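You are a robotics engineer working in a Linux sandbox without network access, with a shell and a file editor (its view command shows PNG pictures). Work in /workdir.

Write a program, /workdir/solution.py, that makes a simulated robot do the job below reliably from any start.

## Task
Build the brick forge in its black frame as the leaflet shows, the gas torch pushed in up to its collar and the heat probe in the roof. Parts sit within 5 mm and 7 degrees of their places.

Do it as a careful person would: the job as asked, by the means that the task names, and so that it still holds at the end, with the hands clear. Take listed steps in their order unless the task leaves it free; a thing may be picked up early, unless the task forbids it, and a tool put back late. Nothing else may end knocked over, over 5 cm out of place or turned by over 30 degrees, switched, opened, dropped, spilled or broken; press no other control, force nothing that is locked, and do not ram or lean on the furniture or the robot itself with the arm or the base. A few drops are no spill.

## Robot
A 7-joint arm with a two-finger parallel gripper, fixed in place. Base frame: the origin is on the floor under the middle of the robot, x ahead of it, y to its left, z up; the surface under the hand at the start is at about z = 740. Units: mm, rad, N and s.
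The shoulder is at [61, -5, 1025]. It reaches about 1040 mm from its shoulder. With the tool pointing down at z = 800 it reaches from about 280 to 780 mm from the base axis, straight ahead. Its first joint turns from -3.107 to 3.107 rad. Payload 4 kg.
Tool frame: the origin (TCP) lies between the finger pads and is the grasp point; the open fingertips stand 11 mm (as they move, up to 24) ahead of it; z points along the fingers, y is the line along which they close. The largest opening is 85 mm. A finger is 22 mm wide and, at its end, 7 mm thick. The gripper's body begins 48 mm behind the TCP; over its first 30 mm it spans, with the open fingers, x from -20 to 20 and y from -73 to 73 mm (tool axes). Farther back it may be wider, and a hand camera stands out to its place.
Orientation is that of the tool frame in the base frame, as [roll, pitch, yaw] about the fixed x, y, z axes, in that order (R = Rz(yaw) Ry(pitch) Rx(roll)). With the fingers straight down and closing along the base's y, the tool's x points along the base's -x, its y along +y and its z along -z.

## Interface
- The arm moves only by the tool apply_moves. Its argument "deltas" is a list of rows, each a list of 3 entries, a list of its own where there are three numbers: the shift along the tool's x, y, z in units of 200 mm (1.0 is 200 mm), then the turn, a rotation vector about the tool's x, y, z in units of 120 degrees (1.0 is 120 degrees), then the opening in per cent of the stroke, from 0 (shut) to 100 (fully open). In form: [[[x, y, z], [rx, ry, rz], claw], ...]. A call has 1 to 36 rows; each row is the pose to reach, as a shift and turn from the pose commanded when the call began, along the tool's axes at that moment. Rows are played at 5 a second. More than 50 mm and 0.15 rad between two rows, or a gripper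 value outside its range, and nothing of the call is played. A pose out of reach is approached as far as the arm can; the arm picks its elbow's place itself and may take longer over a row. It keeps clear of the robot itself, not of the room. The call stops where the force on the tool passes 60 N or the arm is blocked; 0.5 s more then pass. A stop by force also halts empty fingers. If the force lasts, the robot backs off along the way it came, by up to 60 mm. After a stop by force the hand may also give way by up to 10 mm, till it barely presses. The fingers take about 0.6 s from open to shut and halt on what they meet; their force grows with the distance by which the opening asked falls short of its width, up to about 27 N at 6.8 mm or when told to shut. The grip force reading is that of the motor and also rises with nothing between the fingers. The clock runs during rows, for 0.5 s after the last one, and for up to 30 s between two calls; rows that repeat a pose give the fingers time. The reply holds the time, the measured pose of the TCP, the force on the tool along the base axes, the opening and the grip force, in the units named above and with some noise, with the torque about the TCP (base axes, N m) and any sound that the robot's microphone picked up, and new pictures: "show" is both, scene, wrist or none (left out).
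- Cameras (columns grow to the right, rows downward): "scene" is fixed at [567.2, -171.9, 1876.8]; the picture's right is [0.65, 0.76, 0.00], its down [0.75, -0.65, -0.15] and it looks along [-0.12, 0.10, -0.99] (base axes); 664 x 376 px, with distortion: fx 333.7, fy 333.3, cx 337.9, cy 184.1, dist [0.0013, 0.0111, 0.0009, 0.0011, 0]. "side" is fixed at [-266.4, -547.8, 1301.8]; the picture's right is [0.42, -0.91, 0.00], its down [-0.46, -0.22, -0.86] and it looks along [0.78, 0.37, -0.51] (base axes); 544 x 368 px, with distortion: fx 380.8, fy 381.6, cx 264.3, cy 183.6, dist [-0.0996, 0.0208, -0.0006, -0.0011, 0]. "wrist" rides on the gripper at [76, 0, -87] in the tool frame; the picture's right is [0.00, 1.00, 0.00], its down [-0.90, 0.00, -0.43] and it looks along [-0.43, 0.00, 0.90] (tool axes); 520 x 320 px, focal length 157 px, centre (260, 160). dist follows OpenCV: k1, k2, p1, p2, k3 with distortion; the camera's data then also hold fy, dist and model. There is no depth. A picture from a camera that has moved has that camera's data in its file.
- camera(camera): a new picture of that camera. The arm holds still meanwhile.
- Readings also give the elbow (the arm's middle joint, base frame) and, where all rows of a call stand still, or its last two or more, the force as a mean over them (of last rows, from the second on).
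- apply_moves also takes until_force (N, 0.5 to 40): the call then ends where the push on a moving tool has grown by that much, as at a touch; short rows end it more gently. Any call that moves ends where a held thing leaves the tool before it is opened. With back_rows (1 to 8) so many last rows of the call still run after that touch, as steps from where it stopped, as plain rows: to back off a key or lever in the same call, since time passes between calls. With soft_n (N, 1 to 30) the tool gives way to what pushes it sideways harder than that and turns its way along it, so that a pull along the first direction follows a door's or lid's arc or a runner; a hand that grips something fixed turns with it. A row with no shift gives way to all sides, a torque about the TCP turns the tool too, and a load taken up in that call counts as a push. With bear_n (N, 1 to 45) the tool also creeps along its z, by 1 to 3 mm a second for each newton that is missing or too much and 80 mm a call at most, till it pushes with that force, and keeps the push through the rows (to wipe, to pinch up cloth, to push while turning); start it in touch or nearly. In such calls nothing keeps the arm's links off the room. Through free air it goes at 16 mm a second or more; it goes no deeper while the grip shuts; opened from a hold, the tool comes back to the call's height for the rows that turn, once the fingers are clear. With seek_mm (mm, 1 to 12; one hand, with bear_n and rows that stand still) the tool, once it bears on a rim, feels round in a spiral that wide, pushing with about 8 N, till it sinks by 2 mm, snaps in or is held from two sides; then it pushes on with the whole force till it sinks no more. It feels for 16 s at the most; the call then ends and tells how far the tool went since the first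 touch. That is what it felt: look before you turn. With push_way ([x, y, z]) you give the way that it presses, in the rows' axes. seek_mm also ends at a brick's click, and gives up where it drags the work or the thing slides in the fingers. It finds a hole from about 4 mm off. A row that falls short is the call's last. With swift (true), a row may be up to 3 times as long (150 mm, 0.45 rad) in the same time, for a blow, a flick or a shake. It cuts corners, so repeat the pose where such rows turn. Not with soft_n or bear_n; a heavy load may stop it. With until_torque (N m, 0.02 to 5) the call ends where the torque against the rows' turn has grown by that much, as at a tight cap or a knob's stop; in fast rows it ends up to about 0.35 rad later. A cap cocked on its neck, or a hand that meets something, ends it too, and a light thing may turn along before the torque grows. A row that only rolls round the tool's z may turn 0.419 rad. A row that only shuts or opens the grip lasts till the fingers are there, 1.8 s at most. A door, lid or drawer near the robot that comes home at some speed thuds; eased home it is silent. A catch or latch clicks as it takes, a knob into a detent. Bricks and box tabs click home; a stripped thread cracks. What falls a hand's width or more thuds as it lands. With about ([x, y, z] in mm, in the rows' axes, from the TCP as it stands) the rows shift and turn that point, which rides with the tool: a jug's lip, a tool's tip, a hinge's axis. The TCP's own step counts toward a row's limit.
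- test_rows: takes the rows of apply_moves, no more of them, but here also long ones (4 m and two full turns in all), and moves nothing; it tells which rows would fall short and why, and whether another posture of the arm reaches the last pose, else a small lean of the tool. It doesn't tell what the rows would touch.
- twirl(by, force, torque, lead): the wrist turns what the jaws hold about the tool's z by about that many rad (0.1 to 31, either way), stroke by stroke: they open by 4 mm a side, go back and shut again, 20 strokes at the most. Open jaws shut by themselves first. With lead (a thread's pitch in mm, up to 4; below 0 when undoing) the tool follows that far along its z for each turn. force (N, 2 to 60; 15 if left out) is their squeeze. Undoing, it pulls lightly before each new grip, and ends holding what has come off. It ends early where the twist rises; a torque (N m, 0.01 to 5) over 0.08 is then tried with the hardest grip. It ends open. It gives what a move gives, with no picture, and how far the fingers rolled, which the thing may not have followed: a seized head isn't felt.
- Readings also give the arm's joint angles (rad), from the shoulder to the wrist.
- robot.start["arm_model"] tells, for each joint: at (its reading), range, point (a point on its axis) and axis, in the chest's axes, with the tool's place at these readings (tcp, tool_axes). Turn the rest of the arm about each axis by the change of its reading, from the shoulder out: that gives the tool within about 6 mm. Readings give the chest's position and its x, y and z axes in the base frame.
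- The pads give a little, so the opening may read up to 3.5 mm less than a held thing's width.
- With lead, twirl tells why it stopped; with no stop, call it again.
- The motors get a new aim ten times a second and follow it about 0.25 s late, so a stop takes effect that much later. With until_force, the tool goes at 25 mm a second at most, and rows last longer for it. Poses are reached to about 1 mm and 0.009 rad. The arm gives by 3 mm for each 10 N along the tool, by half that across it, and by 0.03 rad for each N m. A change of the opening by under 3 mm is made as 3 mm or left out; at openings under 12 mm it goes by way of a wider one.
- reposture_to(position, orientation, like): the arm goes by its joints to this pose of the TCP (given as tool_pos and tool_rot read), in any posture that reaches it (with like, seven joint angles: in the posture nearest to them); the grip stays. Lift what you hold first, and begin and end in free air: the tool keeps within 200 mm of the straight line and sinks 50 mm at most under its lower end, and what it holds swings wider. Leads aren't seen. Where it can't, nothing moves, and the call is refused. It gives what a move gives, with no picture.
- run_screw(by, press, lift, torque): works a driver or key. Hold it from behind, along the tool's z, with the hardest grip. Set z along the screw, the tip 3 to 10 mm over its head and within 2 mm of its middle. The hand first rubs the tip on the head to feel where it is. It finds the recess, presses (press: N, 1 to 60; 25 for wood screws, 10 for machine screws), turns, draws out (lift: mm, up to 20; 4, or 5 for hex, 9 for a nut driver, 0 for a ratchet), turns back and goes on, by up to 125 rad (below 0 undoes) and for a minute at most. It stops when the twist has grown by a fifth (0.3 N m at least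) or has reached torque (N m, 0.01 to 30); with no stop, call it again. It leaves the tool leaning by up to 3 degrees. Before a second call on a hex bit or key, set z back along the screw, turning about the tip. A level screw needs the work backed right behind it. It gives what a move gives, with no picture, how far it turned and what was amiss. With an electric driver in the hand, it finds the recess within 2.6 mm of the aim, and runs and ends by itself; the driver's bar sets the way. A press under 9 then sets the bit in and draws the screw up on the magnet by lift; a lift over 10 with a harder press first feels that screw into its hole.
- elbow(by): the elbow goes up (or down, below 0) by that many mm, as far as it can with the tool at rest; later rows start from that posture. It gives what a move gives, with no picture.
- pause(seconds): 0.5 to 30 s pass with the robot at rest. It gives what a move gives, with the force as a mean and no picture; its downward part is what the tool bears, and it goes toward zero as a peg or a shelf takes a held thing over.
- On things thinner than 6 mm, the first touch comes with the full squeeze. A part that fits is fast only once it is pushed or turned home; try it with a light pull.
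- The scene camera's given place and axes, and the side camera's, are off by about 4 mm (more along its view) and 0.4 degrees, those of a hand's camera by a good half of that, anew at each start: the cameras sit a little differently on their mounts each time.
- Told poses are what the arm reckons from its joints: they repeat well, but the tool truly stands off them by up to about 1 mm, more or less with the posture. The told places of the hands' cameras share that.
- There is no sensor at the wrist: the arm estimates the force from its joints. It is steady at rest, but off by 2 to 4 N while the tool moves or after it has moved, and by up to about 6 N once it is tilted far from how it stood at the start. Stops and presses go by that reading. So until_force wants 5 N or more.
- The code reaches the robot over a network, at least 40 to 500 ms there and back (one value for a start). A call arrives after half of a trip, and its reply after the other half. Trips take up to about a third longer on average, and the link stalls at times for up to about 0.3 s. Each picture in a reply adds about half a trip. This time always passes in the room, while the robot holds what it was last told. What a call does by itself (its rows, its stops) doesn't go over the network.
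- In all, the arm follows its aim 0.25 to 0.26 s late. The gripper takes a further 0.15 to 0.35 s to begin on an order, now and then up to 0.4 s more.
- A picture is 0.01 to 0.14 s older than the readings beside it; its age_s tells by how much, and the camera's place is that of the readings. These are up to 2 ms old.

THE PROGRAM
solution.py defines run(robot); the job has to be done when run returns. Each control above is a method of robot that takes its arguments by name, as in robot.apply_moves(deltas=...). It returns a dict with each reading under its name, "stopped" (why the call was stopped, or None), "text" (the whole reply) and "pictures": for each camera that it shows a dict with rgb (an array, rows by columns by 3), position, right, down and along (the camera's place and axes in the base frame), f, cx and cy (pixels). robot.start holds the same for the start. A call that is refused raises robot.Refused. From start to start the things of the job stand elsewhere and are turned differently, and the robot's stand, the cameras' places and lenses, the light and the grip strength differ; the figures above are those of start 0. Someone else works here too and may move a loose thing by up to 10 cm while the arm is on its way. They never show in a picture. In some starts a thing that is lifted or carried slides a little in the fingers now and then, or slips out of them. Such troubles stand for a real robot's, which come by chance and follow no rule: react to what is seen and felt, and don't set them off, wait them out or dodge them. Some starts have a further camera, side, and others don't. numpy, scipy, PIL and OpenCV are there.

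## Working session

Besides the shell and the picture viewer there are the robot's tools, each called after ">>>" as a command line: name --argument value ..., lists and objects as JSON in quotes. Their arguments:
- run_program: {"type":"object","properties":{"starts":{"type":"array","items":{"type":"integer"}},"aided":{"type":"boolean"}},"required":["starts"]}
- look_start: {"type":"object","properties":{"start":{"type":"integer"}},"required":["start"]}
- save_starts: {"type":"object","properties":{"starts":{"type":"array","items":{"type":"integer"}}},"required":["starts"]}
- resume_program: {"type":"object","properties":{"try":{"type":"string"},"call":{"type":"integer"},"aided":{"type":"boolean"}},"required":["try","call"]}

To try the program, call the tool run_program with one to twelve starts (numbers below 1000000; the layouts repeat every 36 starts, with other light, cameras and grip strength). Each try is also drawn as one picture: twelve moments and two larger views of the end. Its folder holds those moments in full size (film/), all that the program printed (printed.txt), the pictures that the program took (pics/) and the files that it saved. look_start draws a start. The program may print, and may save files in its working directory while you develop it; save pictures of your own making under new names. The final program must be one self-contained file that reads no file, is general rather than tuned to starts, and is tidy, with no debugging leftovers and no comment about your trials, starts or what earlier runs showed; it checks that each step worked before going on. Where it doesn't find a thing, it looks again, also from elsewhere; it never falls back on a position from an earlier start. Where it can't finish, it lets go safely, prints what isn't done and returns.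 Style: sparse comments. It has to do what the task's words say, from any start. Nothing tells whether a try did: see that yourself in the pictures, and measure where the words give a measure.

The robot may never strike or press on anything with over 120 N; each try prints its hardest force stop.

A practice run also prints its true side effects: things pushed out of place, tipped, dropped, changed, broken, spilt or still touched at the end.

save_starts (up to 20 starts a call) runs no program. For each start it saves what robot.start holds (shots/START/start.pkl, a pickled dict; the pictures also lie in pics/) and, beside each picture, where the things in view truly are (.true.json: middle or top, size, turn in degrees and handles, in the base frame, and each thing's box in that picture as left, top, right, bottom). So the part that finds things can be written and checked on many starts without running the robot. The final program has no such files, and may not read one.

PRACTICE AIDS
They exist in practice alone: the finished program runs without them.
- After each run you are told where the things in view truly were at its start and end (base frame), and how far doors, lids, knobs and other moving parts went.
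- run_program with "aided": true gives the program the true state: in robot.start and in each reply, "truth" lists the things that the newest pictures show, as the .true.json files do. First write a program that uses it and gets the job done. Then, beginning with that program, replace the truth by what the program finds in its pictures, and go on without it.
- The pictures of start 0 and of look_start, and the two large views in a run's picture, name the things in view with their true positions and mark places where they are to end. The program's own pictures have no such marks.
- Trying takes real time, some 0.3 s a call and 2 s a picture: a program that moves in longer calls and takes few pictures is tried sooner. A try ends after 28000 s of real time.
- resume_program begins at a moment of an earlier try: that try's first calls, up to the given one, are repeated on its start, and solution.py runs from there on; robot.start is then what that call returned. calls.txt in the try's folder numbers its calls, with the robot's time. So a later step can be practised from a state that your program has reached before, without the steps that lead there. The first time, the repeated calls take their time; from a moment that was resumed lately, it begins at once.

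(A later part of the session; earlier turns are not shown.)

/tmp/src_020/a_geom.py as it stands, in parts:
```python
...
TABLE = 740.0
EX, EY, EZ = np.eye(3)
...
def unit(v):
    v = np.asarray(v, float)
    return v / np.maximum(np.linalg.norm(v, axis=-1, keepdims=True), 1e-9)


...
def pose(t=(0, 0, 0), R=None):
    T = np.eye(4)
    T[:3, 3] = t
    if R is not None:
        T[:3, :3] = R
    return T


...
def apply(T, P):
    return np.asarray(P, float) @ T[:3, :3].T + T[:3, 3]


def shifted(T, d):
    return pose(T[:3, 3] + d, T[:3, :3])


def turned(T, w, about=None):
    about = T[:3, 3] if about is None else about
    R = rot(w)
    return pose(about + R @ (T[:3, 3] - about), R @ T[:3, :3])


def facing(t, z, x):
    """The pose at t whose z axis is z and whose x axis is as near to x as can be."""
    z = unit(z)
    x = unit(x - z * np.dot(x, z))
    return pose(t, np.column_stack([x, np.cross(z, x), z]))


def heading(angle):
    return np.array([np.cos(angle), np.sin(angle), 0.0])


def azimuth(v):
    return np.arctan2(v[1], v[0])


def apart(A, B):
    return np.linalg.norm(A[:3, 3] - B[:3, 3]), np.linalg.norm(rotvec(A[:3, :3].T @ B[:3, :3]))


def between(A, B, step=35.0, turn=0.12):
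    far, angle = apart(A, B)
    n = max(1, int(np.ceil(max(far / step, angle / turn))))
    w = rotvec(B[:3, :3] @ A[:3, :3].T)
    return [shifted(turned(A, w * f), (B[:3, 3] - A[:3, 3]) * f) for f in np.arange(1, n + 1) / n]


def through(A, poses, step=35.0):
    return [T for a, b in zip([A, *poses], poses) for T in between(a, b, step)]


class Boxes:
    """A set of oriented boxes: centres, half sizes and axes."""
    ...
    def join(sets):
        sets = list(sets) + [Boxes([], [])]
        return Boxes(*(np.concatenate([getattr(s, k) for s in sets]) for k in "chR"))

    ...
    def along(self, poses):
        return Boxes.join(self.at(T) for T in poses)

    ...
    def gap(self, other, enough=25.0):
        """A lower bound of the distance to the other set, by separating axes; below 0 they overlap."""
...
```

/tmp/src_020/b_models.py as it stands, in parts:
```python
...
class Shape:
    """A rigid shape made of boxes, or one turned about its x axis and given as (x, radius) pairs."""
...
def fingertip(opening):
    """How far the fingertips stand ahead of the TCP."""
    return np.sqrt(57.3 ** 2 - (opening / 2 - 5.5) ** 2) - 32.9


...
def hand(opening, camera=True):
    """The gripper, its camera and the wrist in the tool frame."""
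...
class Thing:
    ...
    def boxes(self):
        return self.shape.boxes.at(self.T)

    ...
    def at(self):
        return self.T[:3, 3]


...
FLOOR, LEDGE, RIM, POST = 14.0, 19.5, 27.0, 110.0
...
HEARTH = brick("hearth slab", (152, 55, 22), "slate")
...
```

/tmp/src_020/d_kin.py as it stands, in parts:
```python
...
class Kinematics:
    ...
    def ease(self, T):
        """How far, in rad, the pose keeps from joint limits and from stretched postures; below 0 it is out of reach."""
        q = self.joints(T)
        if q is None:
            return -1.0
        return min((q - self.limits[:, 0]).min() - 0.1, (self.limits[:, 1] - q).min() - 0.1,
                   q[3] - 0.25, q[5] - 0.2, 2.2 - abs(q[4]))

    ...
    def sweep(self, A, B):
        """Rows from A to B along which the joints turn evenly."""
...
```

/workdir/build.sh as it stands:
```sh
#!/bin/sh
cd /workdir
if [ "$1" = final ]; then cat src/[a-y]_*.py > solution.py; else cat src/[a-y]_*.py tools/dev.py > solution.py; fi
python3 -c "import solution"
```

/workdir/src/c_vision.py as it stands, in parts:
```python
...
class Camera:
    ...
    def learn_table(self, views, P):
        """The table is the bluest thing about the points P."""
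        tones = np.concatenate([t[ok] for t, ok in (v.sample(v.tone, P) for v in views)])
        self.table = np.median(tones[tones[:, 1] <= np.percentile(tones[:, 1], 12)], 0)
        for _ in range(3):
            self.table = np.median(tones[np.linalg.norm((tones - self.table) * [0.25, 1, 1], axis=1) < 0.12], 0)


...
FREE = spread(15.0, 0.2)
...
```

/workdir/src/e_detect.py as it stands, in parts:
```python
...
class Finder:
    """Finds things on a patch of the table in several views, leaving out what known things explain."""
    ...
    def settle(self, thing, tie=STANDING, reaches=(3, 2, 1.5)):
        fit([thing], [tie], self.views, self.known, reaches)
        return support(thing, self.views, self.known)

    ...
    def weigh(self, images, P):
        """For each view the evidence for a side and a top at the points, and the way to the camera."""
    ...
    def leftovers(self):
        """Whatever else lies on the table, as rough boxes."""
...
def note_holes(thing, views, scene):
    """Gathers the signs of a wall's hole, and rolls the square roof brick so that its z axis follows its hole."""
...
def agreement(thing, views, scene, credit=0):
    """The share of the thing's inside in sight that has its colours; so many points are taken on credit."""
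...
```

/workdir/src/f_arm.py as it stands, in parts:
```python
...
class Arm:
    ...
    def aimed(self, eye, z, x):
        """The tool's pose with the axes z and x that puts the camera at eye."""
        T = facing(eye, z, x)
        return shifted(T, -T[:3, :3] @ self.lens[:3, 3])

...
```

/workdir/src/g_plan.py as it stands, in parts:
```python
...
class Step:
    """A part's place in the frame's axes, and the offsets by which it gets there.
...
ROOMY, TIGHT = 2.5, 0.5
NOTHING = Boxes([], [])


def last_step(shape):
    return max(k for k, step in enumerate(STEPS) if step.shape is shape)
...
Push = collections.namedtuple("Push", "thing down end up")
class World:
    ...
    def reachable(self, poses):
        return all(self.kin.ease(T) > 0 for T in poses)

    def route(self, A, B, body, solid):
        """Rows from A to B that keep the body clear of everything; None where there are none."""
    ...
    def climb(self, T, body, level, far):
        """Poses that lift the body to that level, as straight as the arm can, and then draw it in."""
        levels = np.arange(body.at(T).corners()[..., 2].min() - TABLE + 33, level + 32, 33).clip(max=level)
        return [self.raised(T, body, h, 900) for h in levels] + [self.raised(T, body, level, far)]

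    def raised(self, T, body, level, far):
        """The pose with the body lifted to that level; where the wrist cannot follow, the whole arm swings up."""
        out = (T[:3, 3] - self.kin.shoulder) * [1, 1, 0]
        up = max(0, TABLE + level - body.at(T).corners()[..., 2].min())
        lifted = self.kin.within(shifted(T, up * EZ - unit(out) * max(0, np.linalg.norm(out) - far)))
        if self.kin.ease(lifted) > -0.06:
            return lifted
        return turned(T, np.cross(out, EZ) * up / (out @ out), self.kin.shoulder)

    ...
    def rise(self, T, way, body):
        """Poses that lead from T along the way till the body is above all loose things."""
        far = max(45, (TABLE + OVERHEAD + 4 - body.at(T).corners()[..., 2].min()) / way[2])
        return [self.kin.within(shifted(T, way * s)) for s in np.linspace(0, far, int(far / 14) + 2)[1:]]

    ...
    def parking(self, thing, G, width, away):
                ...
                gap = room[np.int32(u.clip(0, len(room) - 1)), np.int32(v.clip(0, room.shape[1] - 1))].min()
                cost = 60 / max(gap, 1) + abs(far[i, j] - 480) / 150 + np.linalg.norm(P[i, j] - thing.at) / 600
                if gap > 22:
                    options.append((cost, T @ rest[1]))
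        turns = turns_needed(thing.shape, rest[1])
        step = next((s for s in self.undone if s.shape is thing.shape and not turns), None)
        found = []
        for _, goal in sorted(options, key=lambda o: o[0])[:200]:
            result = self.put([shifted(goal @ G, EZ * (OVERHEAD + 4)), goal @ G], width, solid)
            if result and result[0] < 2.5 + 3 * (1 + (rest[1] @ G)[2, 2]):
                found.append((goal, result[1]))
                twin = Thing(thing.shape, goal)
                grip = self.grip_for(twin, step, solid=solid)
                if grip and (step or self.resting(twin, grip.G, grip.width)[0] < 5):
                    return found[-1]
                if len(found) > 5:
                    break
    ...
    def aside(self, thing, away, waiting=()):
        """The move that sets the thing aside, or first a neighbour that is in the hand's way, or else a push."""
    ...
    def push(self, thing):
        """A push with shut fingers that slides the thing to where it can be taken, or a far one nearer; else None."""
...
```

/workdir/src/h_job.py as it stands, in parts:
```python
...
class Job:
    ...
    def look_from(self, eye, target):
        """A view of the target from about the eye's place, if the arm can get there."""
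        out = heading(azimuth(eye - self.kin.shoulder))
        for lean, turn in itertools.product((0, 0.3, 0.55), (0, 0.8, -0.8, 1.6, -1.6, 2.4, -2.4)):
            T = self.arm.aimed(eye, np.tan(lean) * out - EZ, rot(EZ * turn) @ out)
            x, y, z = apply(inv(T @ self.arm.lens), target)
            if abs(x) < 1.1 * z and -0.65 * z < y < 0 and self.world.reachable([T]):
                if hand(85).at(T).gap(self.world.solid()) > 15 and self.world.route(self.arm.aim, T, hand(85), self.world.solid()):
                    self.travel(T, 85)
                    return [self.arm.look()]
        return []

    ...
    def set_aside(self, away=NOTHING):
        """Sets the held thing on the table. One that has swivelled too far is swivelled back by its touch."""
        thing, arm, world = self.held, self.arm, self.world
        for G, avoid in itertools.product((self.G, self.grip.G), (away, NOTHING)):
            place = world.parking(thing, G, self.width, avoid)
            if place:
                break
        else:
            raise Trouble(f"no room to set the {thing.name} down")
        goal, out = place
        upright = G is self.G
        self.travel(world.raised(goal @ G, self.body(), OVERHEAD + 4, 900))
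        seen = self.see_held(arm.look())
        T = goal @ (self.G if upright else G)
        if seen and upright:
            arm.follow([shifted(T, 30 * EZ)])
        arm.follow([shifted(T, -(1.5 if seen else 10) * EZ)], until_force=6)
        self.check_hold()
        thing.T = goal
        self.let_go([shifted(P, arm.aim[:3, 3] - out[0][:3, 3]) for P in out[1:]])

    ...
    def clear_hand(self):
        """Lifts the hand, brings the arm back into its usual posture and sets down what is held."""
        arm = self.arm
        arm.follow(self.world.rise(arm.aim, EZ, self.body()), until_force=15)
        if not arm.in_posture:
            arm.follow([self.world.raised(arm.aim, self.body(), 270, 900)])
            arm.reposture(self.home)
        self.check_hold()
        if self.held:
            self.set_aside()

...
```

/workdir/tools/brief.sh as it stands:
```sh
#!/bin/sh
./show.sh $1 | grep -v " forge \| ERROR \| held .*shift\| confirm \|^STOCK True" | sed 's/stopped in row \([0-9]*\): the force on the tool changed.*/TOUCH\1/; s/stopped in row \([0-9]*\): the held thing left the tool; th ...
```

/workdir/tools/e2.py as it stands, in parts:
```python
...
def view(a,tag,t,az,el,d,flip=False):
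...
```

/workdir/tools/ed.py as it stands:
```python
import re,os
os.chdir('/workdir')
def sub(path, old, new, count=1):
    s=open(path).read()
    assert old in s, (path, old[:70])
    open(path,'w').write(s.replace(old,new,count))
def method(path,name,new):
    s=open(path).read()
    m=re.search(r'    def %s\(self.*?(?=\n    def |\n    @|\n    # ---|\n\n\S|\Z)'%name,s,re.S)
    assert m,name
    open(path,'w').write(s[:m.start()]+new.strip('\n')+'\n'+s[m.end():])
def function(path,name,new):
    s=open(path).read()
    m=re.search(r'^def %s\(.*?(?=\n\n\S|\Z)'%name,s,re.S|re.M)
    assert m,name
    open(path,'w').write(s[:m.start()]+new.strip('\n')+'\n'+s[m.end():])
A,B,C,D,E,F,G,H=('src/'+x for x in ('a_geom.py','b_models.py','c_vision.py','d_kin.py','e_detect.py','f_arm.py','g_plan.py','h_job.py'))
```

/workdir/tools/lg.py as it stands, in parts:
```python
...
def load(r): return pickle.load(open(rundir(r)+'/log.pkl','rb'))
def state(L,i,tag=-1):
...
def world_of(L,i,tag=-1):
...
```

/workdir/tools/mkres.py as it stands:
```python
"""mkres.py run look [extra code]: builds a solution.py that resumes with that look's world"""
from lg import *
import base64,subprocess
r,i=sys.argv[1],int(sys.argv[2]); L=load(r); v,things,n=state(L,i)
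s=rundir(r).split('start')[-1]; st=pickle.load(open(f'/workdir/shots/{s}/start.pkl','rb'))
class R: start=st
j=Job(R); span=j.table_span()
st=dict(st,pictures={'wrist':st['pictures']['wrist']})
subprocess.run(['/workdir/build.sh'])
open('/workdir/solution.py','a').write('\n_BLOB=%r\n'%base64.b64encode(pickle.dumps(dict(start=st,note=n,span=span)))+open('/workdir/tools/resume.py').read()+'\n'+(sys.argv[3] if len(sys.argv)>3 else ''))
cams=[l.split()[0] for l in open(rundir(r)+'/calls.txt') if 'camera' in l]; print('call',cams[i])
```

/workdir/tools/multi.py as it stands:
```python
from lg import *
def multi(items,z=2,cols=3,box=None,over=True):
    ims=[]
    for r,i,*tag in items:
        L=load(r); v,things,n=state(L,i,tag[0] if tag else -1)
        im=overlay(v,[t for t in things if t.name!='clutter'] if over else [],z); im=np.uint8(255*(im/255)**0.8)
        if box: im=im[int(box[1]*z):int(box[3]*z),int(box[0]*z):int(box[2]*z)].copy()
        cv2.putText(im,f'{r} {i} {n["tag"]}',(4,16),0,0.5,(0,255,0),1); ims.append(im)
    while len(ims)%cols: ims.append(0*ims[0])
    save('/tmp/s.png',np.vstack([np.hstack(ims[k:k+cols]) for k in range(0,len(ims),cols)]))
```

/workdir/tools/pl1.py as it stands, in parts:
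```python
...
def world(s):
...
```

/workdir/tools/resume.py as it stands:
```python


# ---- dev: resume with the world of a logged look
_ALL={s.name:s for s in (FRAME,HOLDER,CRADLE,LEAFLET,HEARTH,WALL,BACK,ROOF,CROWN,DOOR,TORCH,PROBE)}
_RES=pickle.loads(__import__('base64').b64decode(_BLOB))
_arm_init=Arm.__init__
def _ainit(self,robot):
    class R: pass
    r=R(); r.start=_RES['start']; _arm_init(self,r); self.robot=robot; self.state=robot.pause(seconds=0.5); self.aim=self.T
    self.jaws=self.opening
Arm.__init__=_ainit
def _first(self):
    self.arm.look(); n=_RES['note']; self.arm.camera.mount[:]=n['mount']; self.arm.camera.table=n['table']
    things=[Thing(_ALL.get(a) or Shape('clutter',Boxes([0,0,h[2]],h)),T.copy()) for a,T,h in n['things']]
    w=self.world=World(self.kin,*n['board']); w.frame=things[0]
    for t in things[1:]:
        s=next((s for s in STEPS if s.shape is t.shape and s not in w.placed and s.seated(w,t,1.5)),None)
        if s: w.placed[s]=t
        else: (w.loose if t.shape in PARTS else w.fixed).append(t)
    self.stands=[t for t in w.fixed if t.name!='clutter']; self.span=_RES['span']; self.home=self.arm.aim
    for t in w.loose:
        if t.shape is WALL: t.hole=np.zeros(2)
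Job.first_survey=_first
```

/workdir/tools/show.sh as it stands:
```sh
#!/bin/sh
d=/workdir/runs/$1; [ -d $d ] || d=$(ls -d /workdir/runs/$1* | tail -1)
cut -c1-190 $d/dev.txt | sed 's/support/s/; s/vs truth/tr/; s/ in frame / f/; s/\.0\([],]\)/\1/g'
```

```bash
cd /workdir; python3 - <<'E'
import sys; sys.path.insert(0,'tools')
from ed import *
method(G,'stroke','''
    def stroke(self, thing, way, far, solid):
        """The fingers' way down behind the thing, on with it so far, and up again.

        Fingers that slant far over the thing hook its top edge, and straighten as they draw it along."""
        body, side, corners = hand(0), np.cross(EZ, way), thing.boxes.corners()
        rear = np.r_[thing.at[:2], max(corners[..., 2].min(), TABLE)] + way * ((corners - thing.at) @ way).min()
        slants = itertools.product((0, -0.3, 0.3, 0.7, -0.7, -1, -1.2, -1.45, -1.75),
                                   (0, 0.15, -0.15, 0.35, -0.35, 0.6, -0.6), (0, 0.2, -0.2, 0.5, -0.5, 0.8, -0.8))
        for (ahead, across, off), x in itertools.product(sorted(slants, key=np.linalg.norm), (side, -side, way, -way)):
            z, hook = unit(ahead * way + across * side - EZ), ahead < -0.5
            tip = rear + 45 * off * side + (np.clip(np.ptp(corners[..., 2]) - 2, 14, 31) if hook else 9) * EZ
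            poses = (facing(tip - back * way - fingertip(0) * z, z, x) for back in range(12, 90, 3))
            T = next((T for T in itertools.takewhile(lambda T: self.reachable([T]), poses)
                      if body.at(T).gap(thing.boxes) > 4), None)
            if T is None or body.at(T).gap(solid) < 2 or body.at(shifted(T, 40 * way)).gap(thing.boxes) > -3:
                continue
            end = shifted(turned(T, hook * far / 300 * np.cross(way, EZ), apply(T, fingertip(0) * EZ)), (far + 6) * way)
            back = shifted(end, -6 * way)
            down, up = self.rise(T, EZ, body)[::-1] + [T], [back] + self.rise(back, EZ, body)
            if self.reachable([down[0], end, up[-1]]) and body.along(down).gap(thing.boxes) > 3 \\
                    and body.along(down + between(T, end, 10) + up).gap(solid) > 2:
                return Push(thing, down, end, up)
        return None
''')
E
./build.sh; cd tools; cat > /tmp/t2.py <<'E'
from multi import *
import time
L=load('022_start34')
w,v,h,n=world_of(L,32)
views=[state(L,i,'stock')[0] for i in range(28,33)]
f=Finder(views,w.table,w.half,[t for t in w.things if t.name!='clutter'])
w.fixed=[t for t in w.fixed if t.name!='clutter']+f.leftovers()
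t=max(w.loose,key=lambda t:np.hypot(*t.at[:2]))
for k in range(3):
    t0=time.time(); m=w.aside(t,NOTHING); print(time.time()-t0,type(m))
    if not isinstance(m,Push): break
    print(m.down[-1][:3,3].round(),m.down[-1][:3,2].round(2),m.end[:3,3].round(),m.end[:3,2].round(2),m.end[:3,0].round(2),m.down[0][:3,3].round())
    t.T=shifted(t.T,(m.up[0][:3,3]-m.down[-1][:3,3])*[1,1,0])
E
python3 - < /tmp/t2.py
```

```text
14.86279010772705 <class 'lib.Push'>
[625. 780. 785.] [ 0.36  0.68 -0.64] [570. 674. 791.] [ 0.21  0.41 -0.89] [ 0.89 -0.46 -0.  ] [624. 778. 861.]
3.677147626876831 <class 'lib.Move'>
```

```bash
cd /workdir/tools; python3 mkres.py 022_start34 32 'Job.first_survey=lambda self:(_first(self),self.take_stock(self.look_round(ROUND)))'
```

```text
call 95
```

>>> resume_program --try "022_start34" --call 95 --aided true

```text
start 34: the program ran to its end; ended at 602 s after 146 calls; force stops 0; side effects: none; picture: runs/028_start34/film.png
truly, at the start (base frame, mm): hearth slab middle [512.0, 413.0, 751.0], turned -97.0 degrees; plain wall brick middle [427.0, 595.0, 778.0], turned 86.0 degrees; drilled wall brick middle [618.0, 653.0, 778.0], turned -112.0 degrees; back brick middle [591.0, 509.0, 770.0], turned 159.0 degrees; roof brick middle [298.0, 483.0, 756.0], turned 104.0 degrees; door brick middle [362.0, 173.0, 781.0], turned 78.0 degrees; roof brick middle [545.0, -145.0, 756.0], turned -5.0 degrees; door brick middle [654.0, 1.0, 781.0], turned 35.0 degrees; drilled roof brick middle [631.0, 242.0, 766.0], turned -129.0 degrees; gas torch middle [495.0, -11.0, 763.0], turned -134.0 degrees; heat probe middle [288.0, 171.0, 750.0], turned 1.0 degrees
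truly, at the end (base frame, mm): hearth slab middle [475.0, 260.0, 765.0], turned -90.0 degrees; plain wall brick middle [476.0, 305.0, 798.0], turned 90.0 degrees; drilled wall brick middle [638.0, 725.0, 756.0], turned -118.0 degrees; back brick middle [591.0, 509.0, 770.0], turned 159.0 degrees; roof brick middle [298.0, 483.0, 756.0], turned 104.0 degrees; door brick middle [362.0, 173.0, 781.0], turned 78.0 degrees; roof brick middle [545.0, -145.0, 756.0], turned -5.0 degrees; door brick middle [654.0, 1.0, 781.0], turned 35.0 degrees; drilled roof brick middle [631.0, 242.0, 766.0], turned -129.0 degrees; gas torch middle [495.0, -11.0, 763.0], turned -134.0 degrees; heat probe middle [288.0, 171.0, 750.0], turned 1.0 degrees
drilled wall: no free way for the arm
drilled wall: no free way for the arm
drilled wall: no free way for the arm
drilled wall: no free way for the arm
drilled wall: no free way for the arm
drilled wall: no free way for the arm
drilled wall: no free way for the arm
stopped: the drilled wall could not be placed
not done: drilled wall, back brick, back roof brick, front roof brick, drilled roof brick, gas torch, heat probe, left door, right door
```

```bash
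cd /workdir/tools; ./brief.sh 028_start34 | head -50
```

```text
PUSH wall [624.7,779.6,785.5] [569.9,674.5,791.5] [0.21,0.41,-0.89]
TROUBLE no free way for the arm
PUSH wall [624.7,779.6,785.5] [569.9,674.5,791.5] [0.21,0.41,-0.89]
TROUBLE no free way for the arm
PUSH wall [624.7,779.6,785.5] [569.9,674.5,791.5] [0.21,0.41,-0.89]
TROUBLE no free way for the arm
PUSH wall [624.7,779.6,785.5] [569.9,674.5,791.5] [0.21,0.41,-0.89]
TROUBLE no free way for the arm
PUSH wall [624.7,779.6,785.5] [569.9,674.5,791.5] [0.21,0.41,-0.89]
TROUBLE no free way for the arm
PUSH wall [624.7,779.6,785.5] [569.9,674.5,791.5] [0.21,0.41,-0.89]
TROUBLE no free way for the arm
PUSH wall [624.7,779.6,785.5] [569.9,674.5,791.5] [0.21,0.41,-0.89]
TROUBLE no free way for the arm
TROUBLE the drilled wall could not be placed
END @378
```

```bash
cd /workdir; ./build.sh; cd tools; cat > /tmp/t3.py <<'E'
from multi import *
L=load('028_start34')
w,v,h,n=world_of(L,5)
t=max(w.loose,key=lambda t:np.hypot(*t.at[:2]))
m=w.push(t); A,B=v.tool,m.down[0]
for body in (hand(85),hand(0)):
    solid=w.solid(); need,wide=min(12, body.along([A, B]).gap(solid) - 1.5), Boxes.join([solid, w.overhead])
    print('need',need)
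    for level, far in ((0, 900), (135, 900), (180, 900), (135, 600), (200, 900), (200, 560), (240, 520), (300, 480)):
        up, down = (w.climb(T, body, level, far) for T in (A, B))
        rows = through(A, up) + w.kin.sweep(up[-1], down[-1]) + through(down[-1], down[::-1] + [B])
        poses = through(A, rows, 20)
        midway = [T for T in poses if all(np.hypot(*(T - E)[:2, 3]) > 30 or apart(T, E)[1] > 0.35 for E in (A, B))]
        print(level,far,round(w.kin.ease(down[-1]),2),down[-1][:3,3].round(),body.along(midway).gap(wide).round(1),body.along(midway).gap(w.room).round(1),body.along(poses).gap(solid).round(1))
E
python3 - < /tmp/t3.py
```

```text
need 12Traceback (most recent call last):
  File "<stdin>", line 14, in <module>
AttributeError: 'float' object has no attribute 'round'
```

```bash
cd /workdir/tools; sed -i 's/print(level,far.*/print(level,far,round(w.kin.ease(down[-1]),2),down[-1][:3,3].round(),np.round([body.along(midway).gap(wide),body.along(midway).gap(w.room),body.along(poses).gap(solid)],1))/' /tmp/t3.py; python3 - < /tmp/t3.py
```

```text
need 12
0 900 0.09 [588. 729. 861.] [-8.1 25.  25. ]
135 900 0.19 [588. 729. 920.] [ 8.4 25.  25. ]
180 900 0.28 [588. 729. 965.] [ 8.4 25.  25. ]
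135 600 0.05 [628. 785. 921.] [ 8.4 25.  25. ]
200 900 0.32 [588. 729. 985.] [ 8.4 25.  25. ]
200 560 0.05 [631. 789. 986.] [ 8.4 25.  25. ]
240 520 0.01 [ 365.  421. 1025.] [ 8.4 25.  25. ]
300 480 0.08 [ 342.  389. 1085.] [ 8.4 25.  25. ]
need 12
0 900 0.09 [588. 729. 861.] [16. 25. 25.]
135 900 0.14 [588. 729. 896.] [25. 25. 25.]
180 900 0.23 [588. 729. 941.] [25. 25. 25.]
135 600 0.05 [627. 782. 896.] [25. 25. 25.]
200 900 0.27 [588. 729. 961.] [25. 25. 25.]
200 560 0.05 [630. 788. 962.] [25. 25. 25.]
240 520 0.02 [ 365.  421. 1001.] [25. 25. 25.]
300 480 0.03 [ 342.  389. 1061.] [25. 25. 25.]
```

```bash
cd /workdir; python3 - <<'E'
import sys; sys.path.insert(0,'tools')
from ed import *
sub(G,"down, up = self.rise(T, EZ, body)[::-1] + [T]","down, up = self.rise(T, EZ, hand(85))[::-1] + [T]")
sub(G,"        for level, far in ((0, 900), (135, 900), (180, 900), (135, 600), (200, 900), (200, 560), (240, 520), (300, 480)):\n","        for level, far in DETOURS:\n")
sub(G,"NOTHING = Boxes([], [])\n","""NOTHING = Boxes([], [])
# Ways across the table: how high the load goes, and how near the shoulder it is drawn.
DETOURS = ((0, np.inf), (135, np.inf), (180, np.inf), (135, 600), (200, np.inf), (200, 560), (240, 520), (300, 480))
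""")
sub(G,"self.raised(T, body, h, 900) for h","self.raised(T, body, h) for h")
sub(G,"def raised(self, T, body, level, far):","def raised(self, T, body, level, far=np.inf):")
sub(H,"OVERHEAD + 4, 900)","OVERHEAD + 4)")
sub(H,"self.body(), 270, 900)","self.body(), 270)")
E
grep -n "900" src/g_plan.py src/h_job.py; cd tools;  python3 mkres.py 022_start34 32 'Job.first_survey=lambda self:(_first(self),self.take_stock(self.look_round(ROUND)))'
```

```text
src/g_plan.py:141:            Boxes.spans(mirrored([(-x, x, y, y + 50, 0, 900)]) + [(x, x + 50, -y, y, 0, 900)]).at(table),
call 95
```

>>> resume_program --try "022_start34" --call 95 --aided true

```text
start 34: the program ran to its end; ended at 838 s after 277 calls; force stops 0; side effects: none; picture: runs/029_start34/film.png
truly, at the start (base frame, mm): hearth slab middle [512.0, 413.0, 751.0], turned -97.0 degrees; plain wall brick middle [427.0, 595.0, 778.0], turned 86.0 degrees; drilled wall brick middle [618.0, 653.0, 778.0], turned -112.0 degrees; back brick middle [591.0, 509.0, 770.0], turned 159.0 degrees; roof brick middle [298.0, 483.0, 756.0], turned 104.0 degrees; door brick middle [362.0, 173.0, 781.0], turned 78.0 degrees; roof brick middle [545.0, -145.0, 756.0], turned -5.0 degrees; door brick middle [654.0, 1.0, 781.0], turned 35.0 degrees; drilled roof brick middle [631.0, 242.0, 766.0], turned -129.0 degrees; gas torch middle [495.0, -11.0, 763.0], turned -134.0 degrees; heat probe middle [288.0, 171.0, 750.0], turned 1.0 degrees
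truly, at the end (base frame, mm): hearth slab middle [475.0, 260.0, 765.0], turned -90.0 degrees; plain wall brick middle [476.0, 305.0, 798.0], turned 90.0 degrees; drilled wall brick middle [476.0, 215.0, 798.0], turned -90.0 degrees; back brick middle [536.0, 261.0, 806.0], turned -90.0 degrees; roof brick middle [528.0, 261.0, 852.0], turned -90.0 degrees; door brick middle [379.0, 300.0, 795.0], turned 90.0 degrees; roof brick middle [422.0, 260.0, 852.0], turned 90.0 degrees; door brick middle [379.0, 220.0, 795.0], turned 90.0 degrees; drilled roof brick middle [476.0, 259.0, 862.0], turned -90.0 degrees; gas torch middle [476.0, 139.0, 798.0], turned -90.0 degrees; heat probe middle [475.0, 258.0, 868.0], turned -127.0 degrees; leaflet middle [809.0, 240.0, 873.0], turned -90.0 degrees
the forge is built
```

```bash
cd /workdir/tools; ./brief.sh 029_start34 | head -50
```

```text
PUSH wall [624.7,779.6,785.5] [569.9,674.5,791.5] [0.21,0.41,-0.89]
  NOT STAYING wall [637,725,756] 0.21 0.80
PUSH wall [639.7,736.9,787] [605,624,792.2] [0.21,0.33,-0.92]
  NOT STAYING wall [629,696,756] 0.06 0.02
MOVE wall -> aside c3.0 w76.0 o85 G [20,13,0] z [0.78,-0.13,-0.61] @149
MOVE wall -> aside c1.3 w32.0 o58 G [69,0,7] z [-0.1,0.71,-0.7] @197
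MOVE wall -> drilled wall c0.4 w32.0 o58 G [0,0,33] z [0,0,-1] @240
MOVE back -> back c0.7 w32.0 o58 G [0,3,33] z [0.22,-0.09,-0.97] @281
MOVE roof -> back roof c0.6 w48.0 o74 G [0,0,17] z [-0,-0,-1] @321
MOVE roof -> front roof c0.4 w48.0 o74 G [0,0,9] z [0,0,-1] @358
MOVE drilled roof -> drilled roof c0.9 w52.0 o78 G [0,0,33] z [-0,-0,-1] @387
   t640 play 4 jaws 0/51.8 [9] off [0.4,-0.4,2.8] [-0,6,0] F [0,0,-1] TOUCH4
MOVE gas torch -> gas torch c0.2 w21 o47 G [27,0,11] z [0.15,0.15,-0.98] @427
MOVE heat probe -> heat probe c1.1 w28 o54 G [-47,-0,16] z [-0.14,0.5,-0.85] @469
MOVE door -> left door c1.0 w40.0 o66 G [7,0,43] z [0.12,-0.03,-0.99] @509
MOVE door -> right door c1.0 w40.0 o66 G [7,0,43] z [0.07,-0.1,-0.99] @541
PLACED 0.00 0.43 0.67 0.57 0.92 0.94 0.97 0.94 0.68 0.88 0.84
END @587
```

```bash
cd /workdir; ./build.sh final; awk 'length>120{print FILENAME":"FNR": "$0}' src/*.py; python3 -m pyflakes solution.py 2>&1 | head; python3 - <<'E'
import re,ast
s=open('/workdir/solution.py').read(); t=ast.parse(s)
names=[n.name for n in ast.walk(t) if isinstance(n,(ast.FunctionDef,ast.ClassDef))]+[x.id for n in t.body if isinstance(n,ast.Assign) for tg in n.targets for x in ast.walk(tg) if isinstance(x,ast.Name)]
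print([n for n in set(names) if len(re.findall(r'\b'+n+r'\b',s))<2])
print([a for a in set(re.findall(r'self\.(\w+)',s)) if len(re.findall(r'\.'+a+r'\b',s))<2 and a not in names])
print(len(s.split('\n')))
E
```

```text
src/b_models.py:91:     return Shape(name, Boxes([0, 0, 0], half), colour=colour, rests=[pose(EZ * (np.abs(R[2]) @ half), R) for R in turns])
src/e_detect.py:146:             side, top = np.where(mask, [1.6 * like - 1, 0.7 * lit + 1.1 * like - 1], [like - 1, 0.5 * lit + 0.6 * like - 1])
src/e_detect.py:163:         agreed = ndimage.gaussian_filter(sum(np.maximum(side, top) for side, top, _ in self.weigh(images, lattice)), 1.2)
src/e_detect.py:186:         tries = [(self.settle(t, FREE, (4, 3, 2, 1.5, 1.5)) + 0.3 * agreement(t, self.views, self.known), t) for t in things]
src/e_detect.py:234:         """The turned thing fitted freely and fitted as it rests on the table, which is likelier where nothing props it."""
src/e_detect.py:342:         return (good - 1.5 * (total - good)) / 4 - np.log(1 + change ** 2) @ (0.8, 1.5, 1.5), good / (total + 3), thing.T
src/g_plan.py:67:     Step("hearth slab", HEARTH, (0, 0, FLOOR + 11), [(-4, 0, 110), (-4, 0, 48), (-4, 0, 22), (0.6, 0, 17), (0.6, 0, 0)]),
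src/g_plan.py:345:         """A free place on the table for the held thing, away from those boxes and easy to take from: (goal, way out)."""
src/g_plan.py:447:                 if thing.shape.boxes.along(between(thing.T, twin.T, 8)).gap(solid) > min(1, thing.boxes.gap(solid) - 1) \
src/h_job.py:26:         return np.percentile(a[ok & (np.linalg.norm((tone - view.camera.table) * [0.25, 1, 1], axis=2) < 0.12)], [3, 97])
src/h_job.py:32:             poses.append(self.arm.aimed(far * out + [*self.kin.shoulder[:2], TABLE + 400], np.tan(lean) * out - EZ, out))
src/h_job.py:146:                 if hand(85).at(T).gap(self.world.solid()) > 15 and self.world.route(self.arm.aim, T, hand(85), self.world.solid()):
src/h_job.py:175:             note_holes(wall, self.look_from(wall.at + 150 * side * wall.T[:3, 1] + 190 * EZ, wall.at), self.world.things)
python3.13: No module named pyflakes
['run']
[]
1969
```

```bash
cd /workdir; python3 - <<'E'
import sys; sys.path.insert(0,'tools')
from ed import *
sub(B,"    return Shape(name, Boxes([0, 0, 0], half), colour=colour, rests=[pose(EZ * (np.abs(R[2]) @ half), R) for R in turns])",
"    rests = [pose(EZ * (np.abs(R[2]) @ half), R) for R in turns]\n    return Shape(name, Boxes([0, 0, 0], half), colour=colour, rests=rests)")
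sub(E,"            side, top = np.where(mask, [1.6 * like - 1, 0.7 * lit + 1.1 * like - 1], [like - 1, 0.5 * lit + 0.6 * like - 1])",
"            side, top = np.where(mask, [1.6 * like, 0.7 * lit + 1.1 * like], [like, 0.5 * lit + 0.6 * like]) - 1")
sub(E,"        agreed = ndimage.gaussian_filter(sum(np.maximum(side, top) for side, top, _ in self.weigh(images, lattice)), 1.2)\n        centres = []\n",
"        votes = sum(np.maximum(side, top) for side, top, _ in self.weigh(images, lattice))\n        agreed, centres = ndimage.gaussian_filter(votes, 1.2), []\n")
sub(E,"        tries = [(self.settle(t, FREE, (4, 3, 2, 1.5, 1.5)) + 0.3 * agreement(t, self.views, self.known), t) for t in things]",
"        tries = [(self.settle(t, FREE, (4, 3, 2, 1.5, 1.5)) + 0.3 * agreement(t, self.views, self.known), t)\n                 for t in things]")
sub(E,'"""The turned thing fitted freely and fitted as it rests on the table, which is likelier where nothing props it."""','"""The turned thing fitted freely, and as it rests on the table, which is likelier where nothing props it."""')
sub(E,"        return (good - 1.5 * (total - good)) / 4 - np.log(1 + change ** 2) @ (0.8, 1.5, 1.5), good / (total + 3), thing.T",
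"        score = (good - 1.5 * (total - good)) / 4 - np.log(1 + change ** 2) @ (0.8, 1.5, 1.5)\n        return score, good / (total + 3), thing.T")
sub(G,'    Step("hearth slab", HEARTH, (0, 0, FLOOR + 11), [(-4, 0, 110),','    Step("hearth slab", HEARTH, (0, 0, FLOOR + 11),\n         [(-4, 0, 110),')
sub(G,'"""A free place on the table for the held thing, away from those boxes and easy to take from: (goal, way out)."""','"""A free place for the held thing, away from those boxes and easy to take from, as (goal, way out)."""')
sub(G,"                if thing.shape.boxes.along(between(thing.T, twin.T, 8)).gap(solid) > min(1, thing.boxes.gap(solid) - 1) \\\n",
"                swept = thing.shape.boxes.along(between(thing.T, twin.T, 8))\n                if swept.gap(solid) > min(1, thing.boxes.gap(solid) - 1) \\\n")
sub(H,"        return np.percentile(a[ok & (np.linalg.norm((tone - view.camera.table) * [0.25, 1, 1], axis=2) < 0.12)], [3, 97])",
"        return np.percentile(a[ok & view.camera.is_table(tone)], [3, 97])")
sub(C,"""            self.table = np.median(tones[np.linalg.norm((tones - self.table) * [0.25, 1, 1], axis=1) < 0.12], 0)
""","""            self.table = np.median(tones[self.is_table(tones)], 0)

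    def is_table(self, tones):
        return np.linalg.norm((tones - self.table) * [0.25, 1, 1], axis=-1) < 0.12
""")
sub(H,"            poses.append(self.arm.aimed(far * out + [*self.kin.shoulder[:2], TABLE + 400], np.tan(lean) * out - EZ, out))",
"            eye = far * out + [*self.kin.shoulder[:2], TABLE + 400]\n            poses.append(self.arm.aimed(eye, np.tan(lean) * out - EZ, out))")
sub(H,"        out = heading(azimuth(eye - self.kin.shoulder))\n","        out, solid = heading(azimuth(eye - self.kin.shoulder)), self.world.solid()\n")
sub(H,"hand(85).at(T).gap(self.world.solid()) > 15 and self.world.route(self.arm.aim, T, hand(85), self.world.solid()):","hand(85).at(T).gap(solid) > 15 and self.world.route(self.arm.aim, T, hand(85), solid):")
sub(H,"            note_holes(wall, self.look_from(wall.at + 150 * side * wall.T[:3, 1] + 190 * EZ, wall.at), self.world.things)",
"            views = self.look_from(wall.at + 150 * side * wall.T[:3, 1] + 190 * EZ, wall.at)\n            note_holes(wall, views, self.world.things)")
E
./build.sh; awk 'length>120{print FILENAME":"FNR": "$0}' src/*.py; rm -rf /tmp/src_030; cp -r src /tmp/src_030
```

```text
(no output)
```

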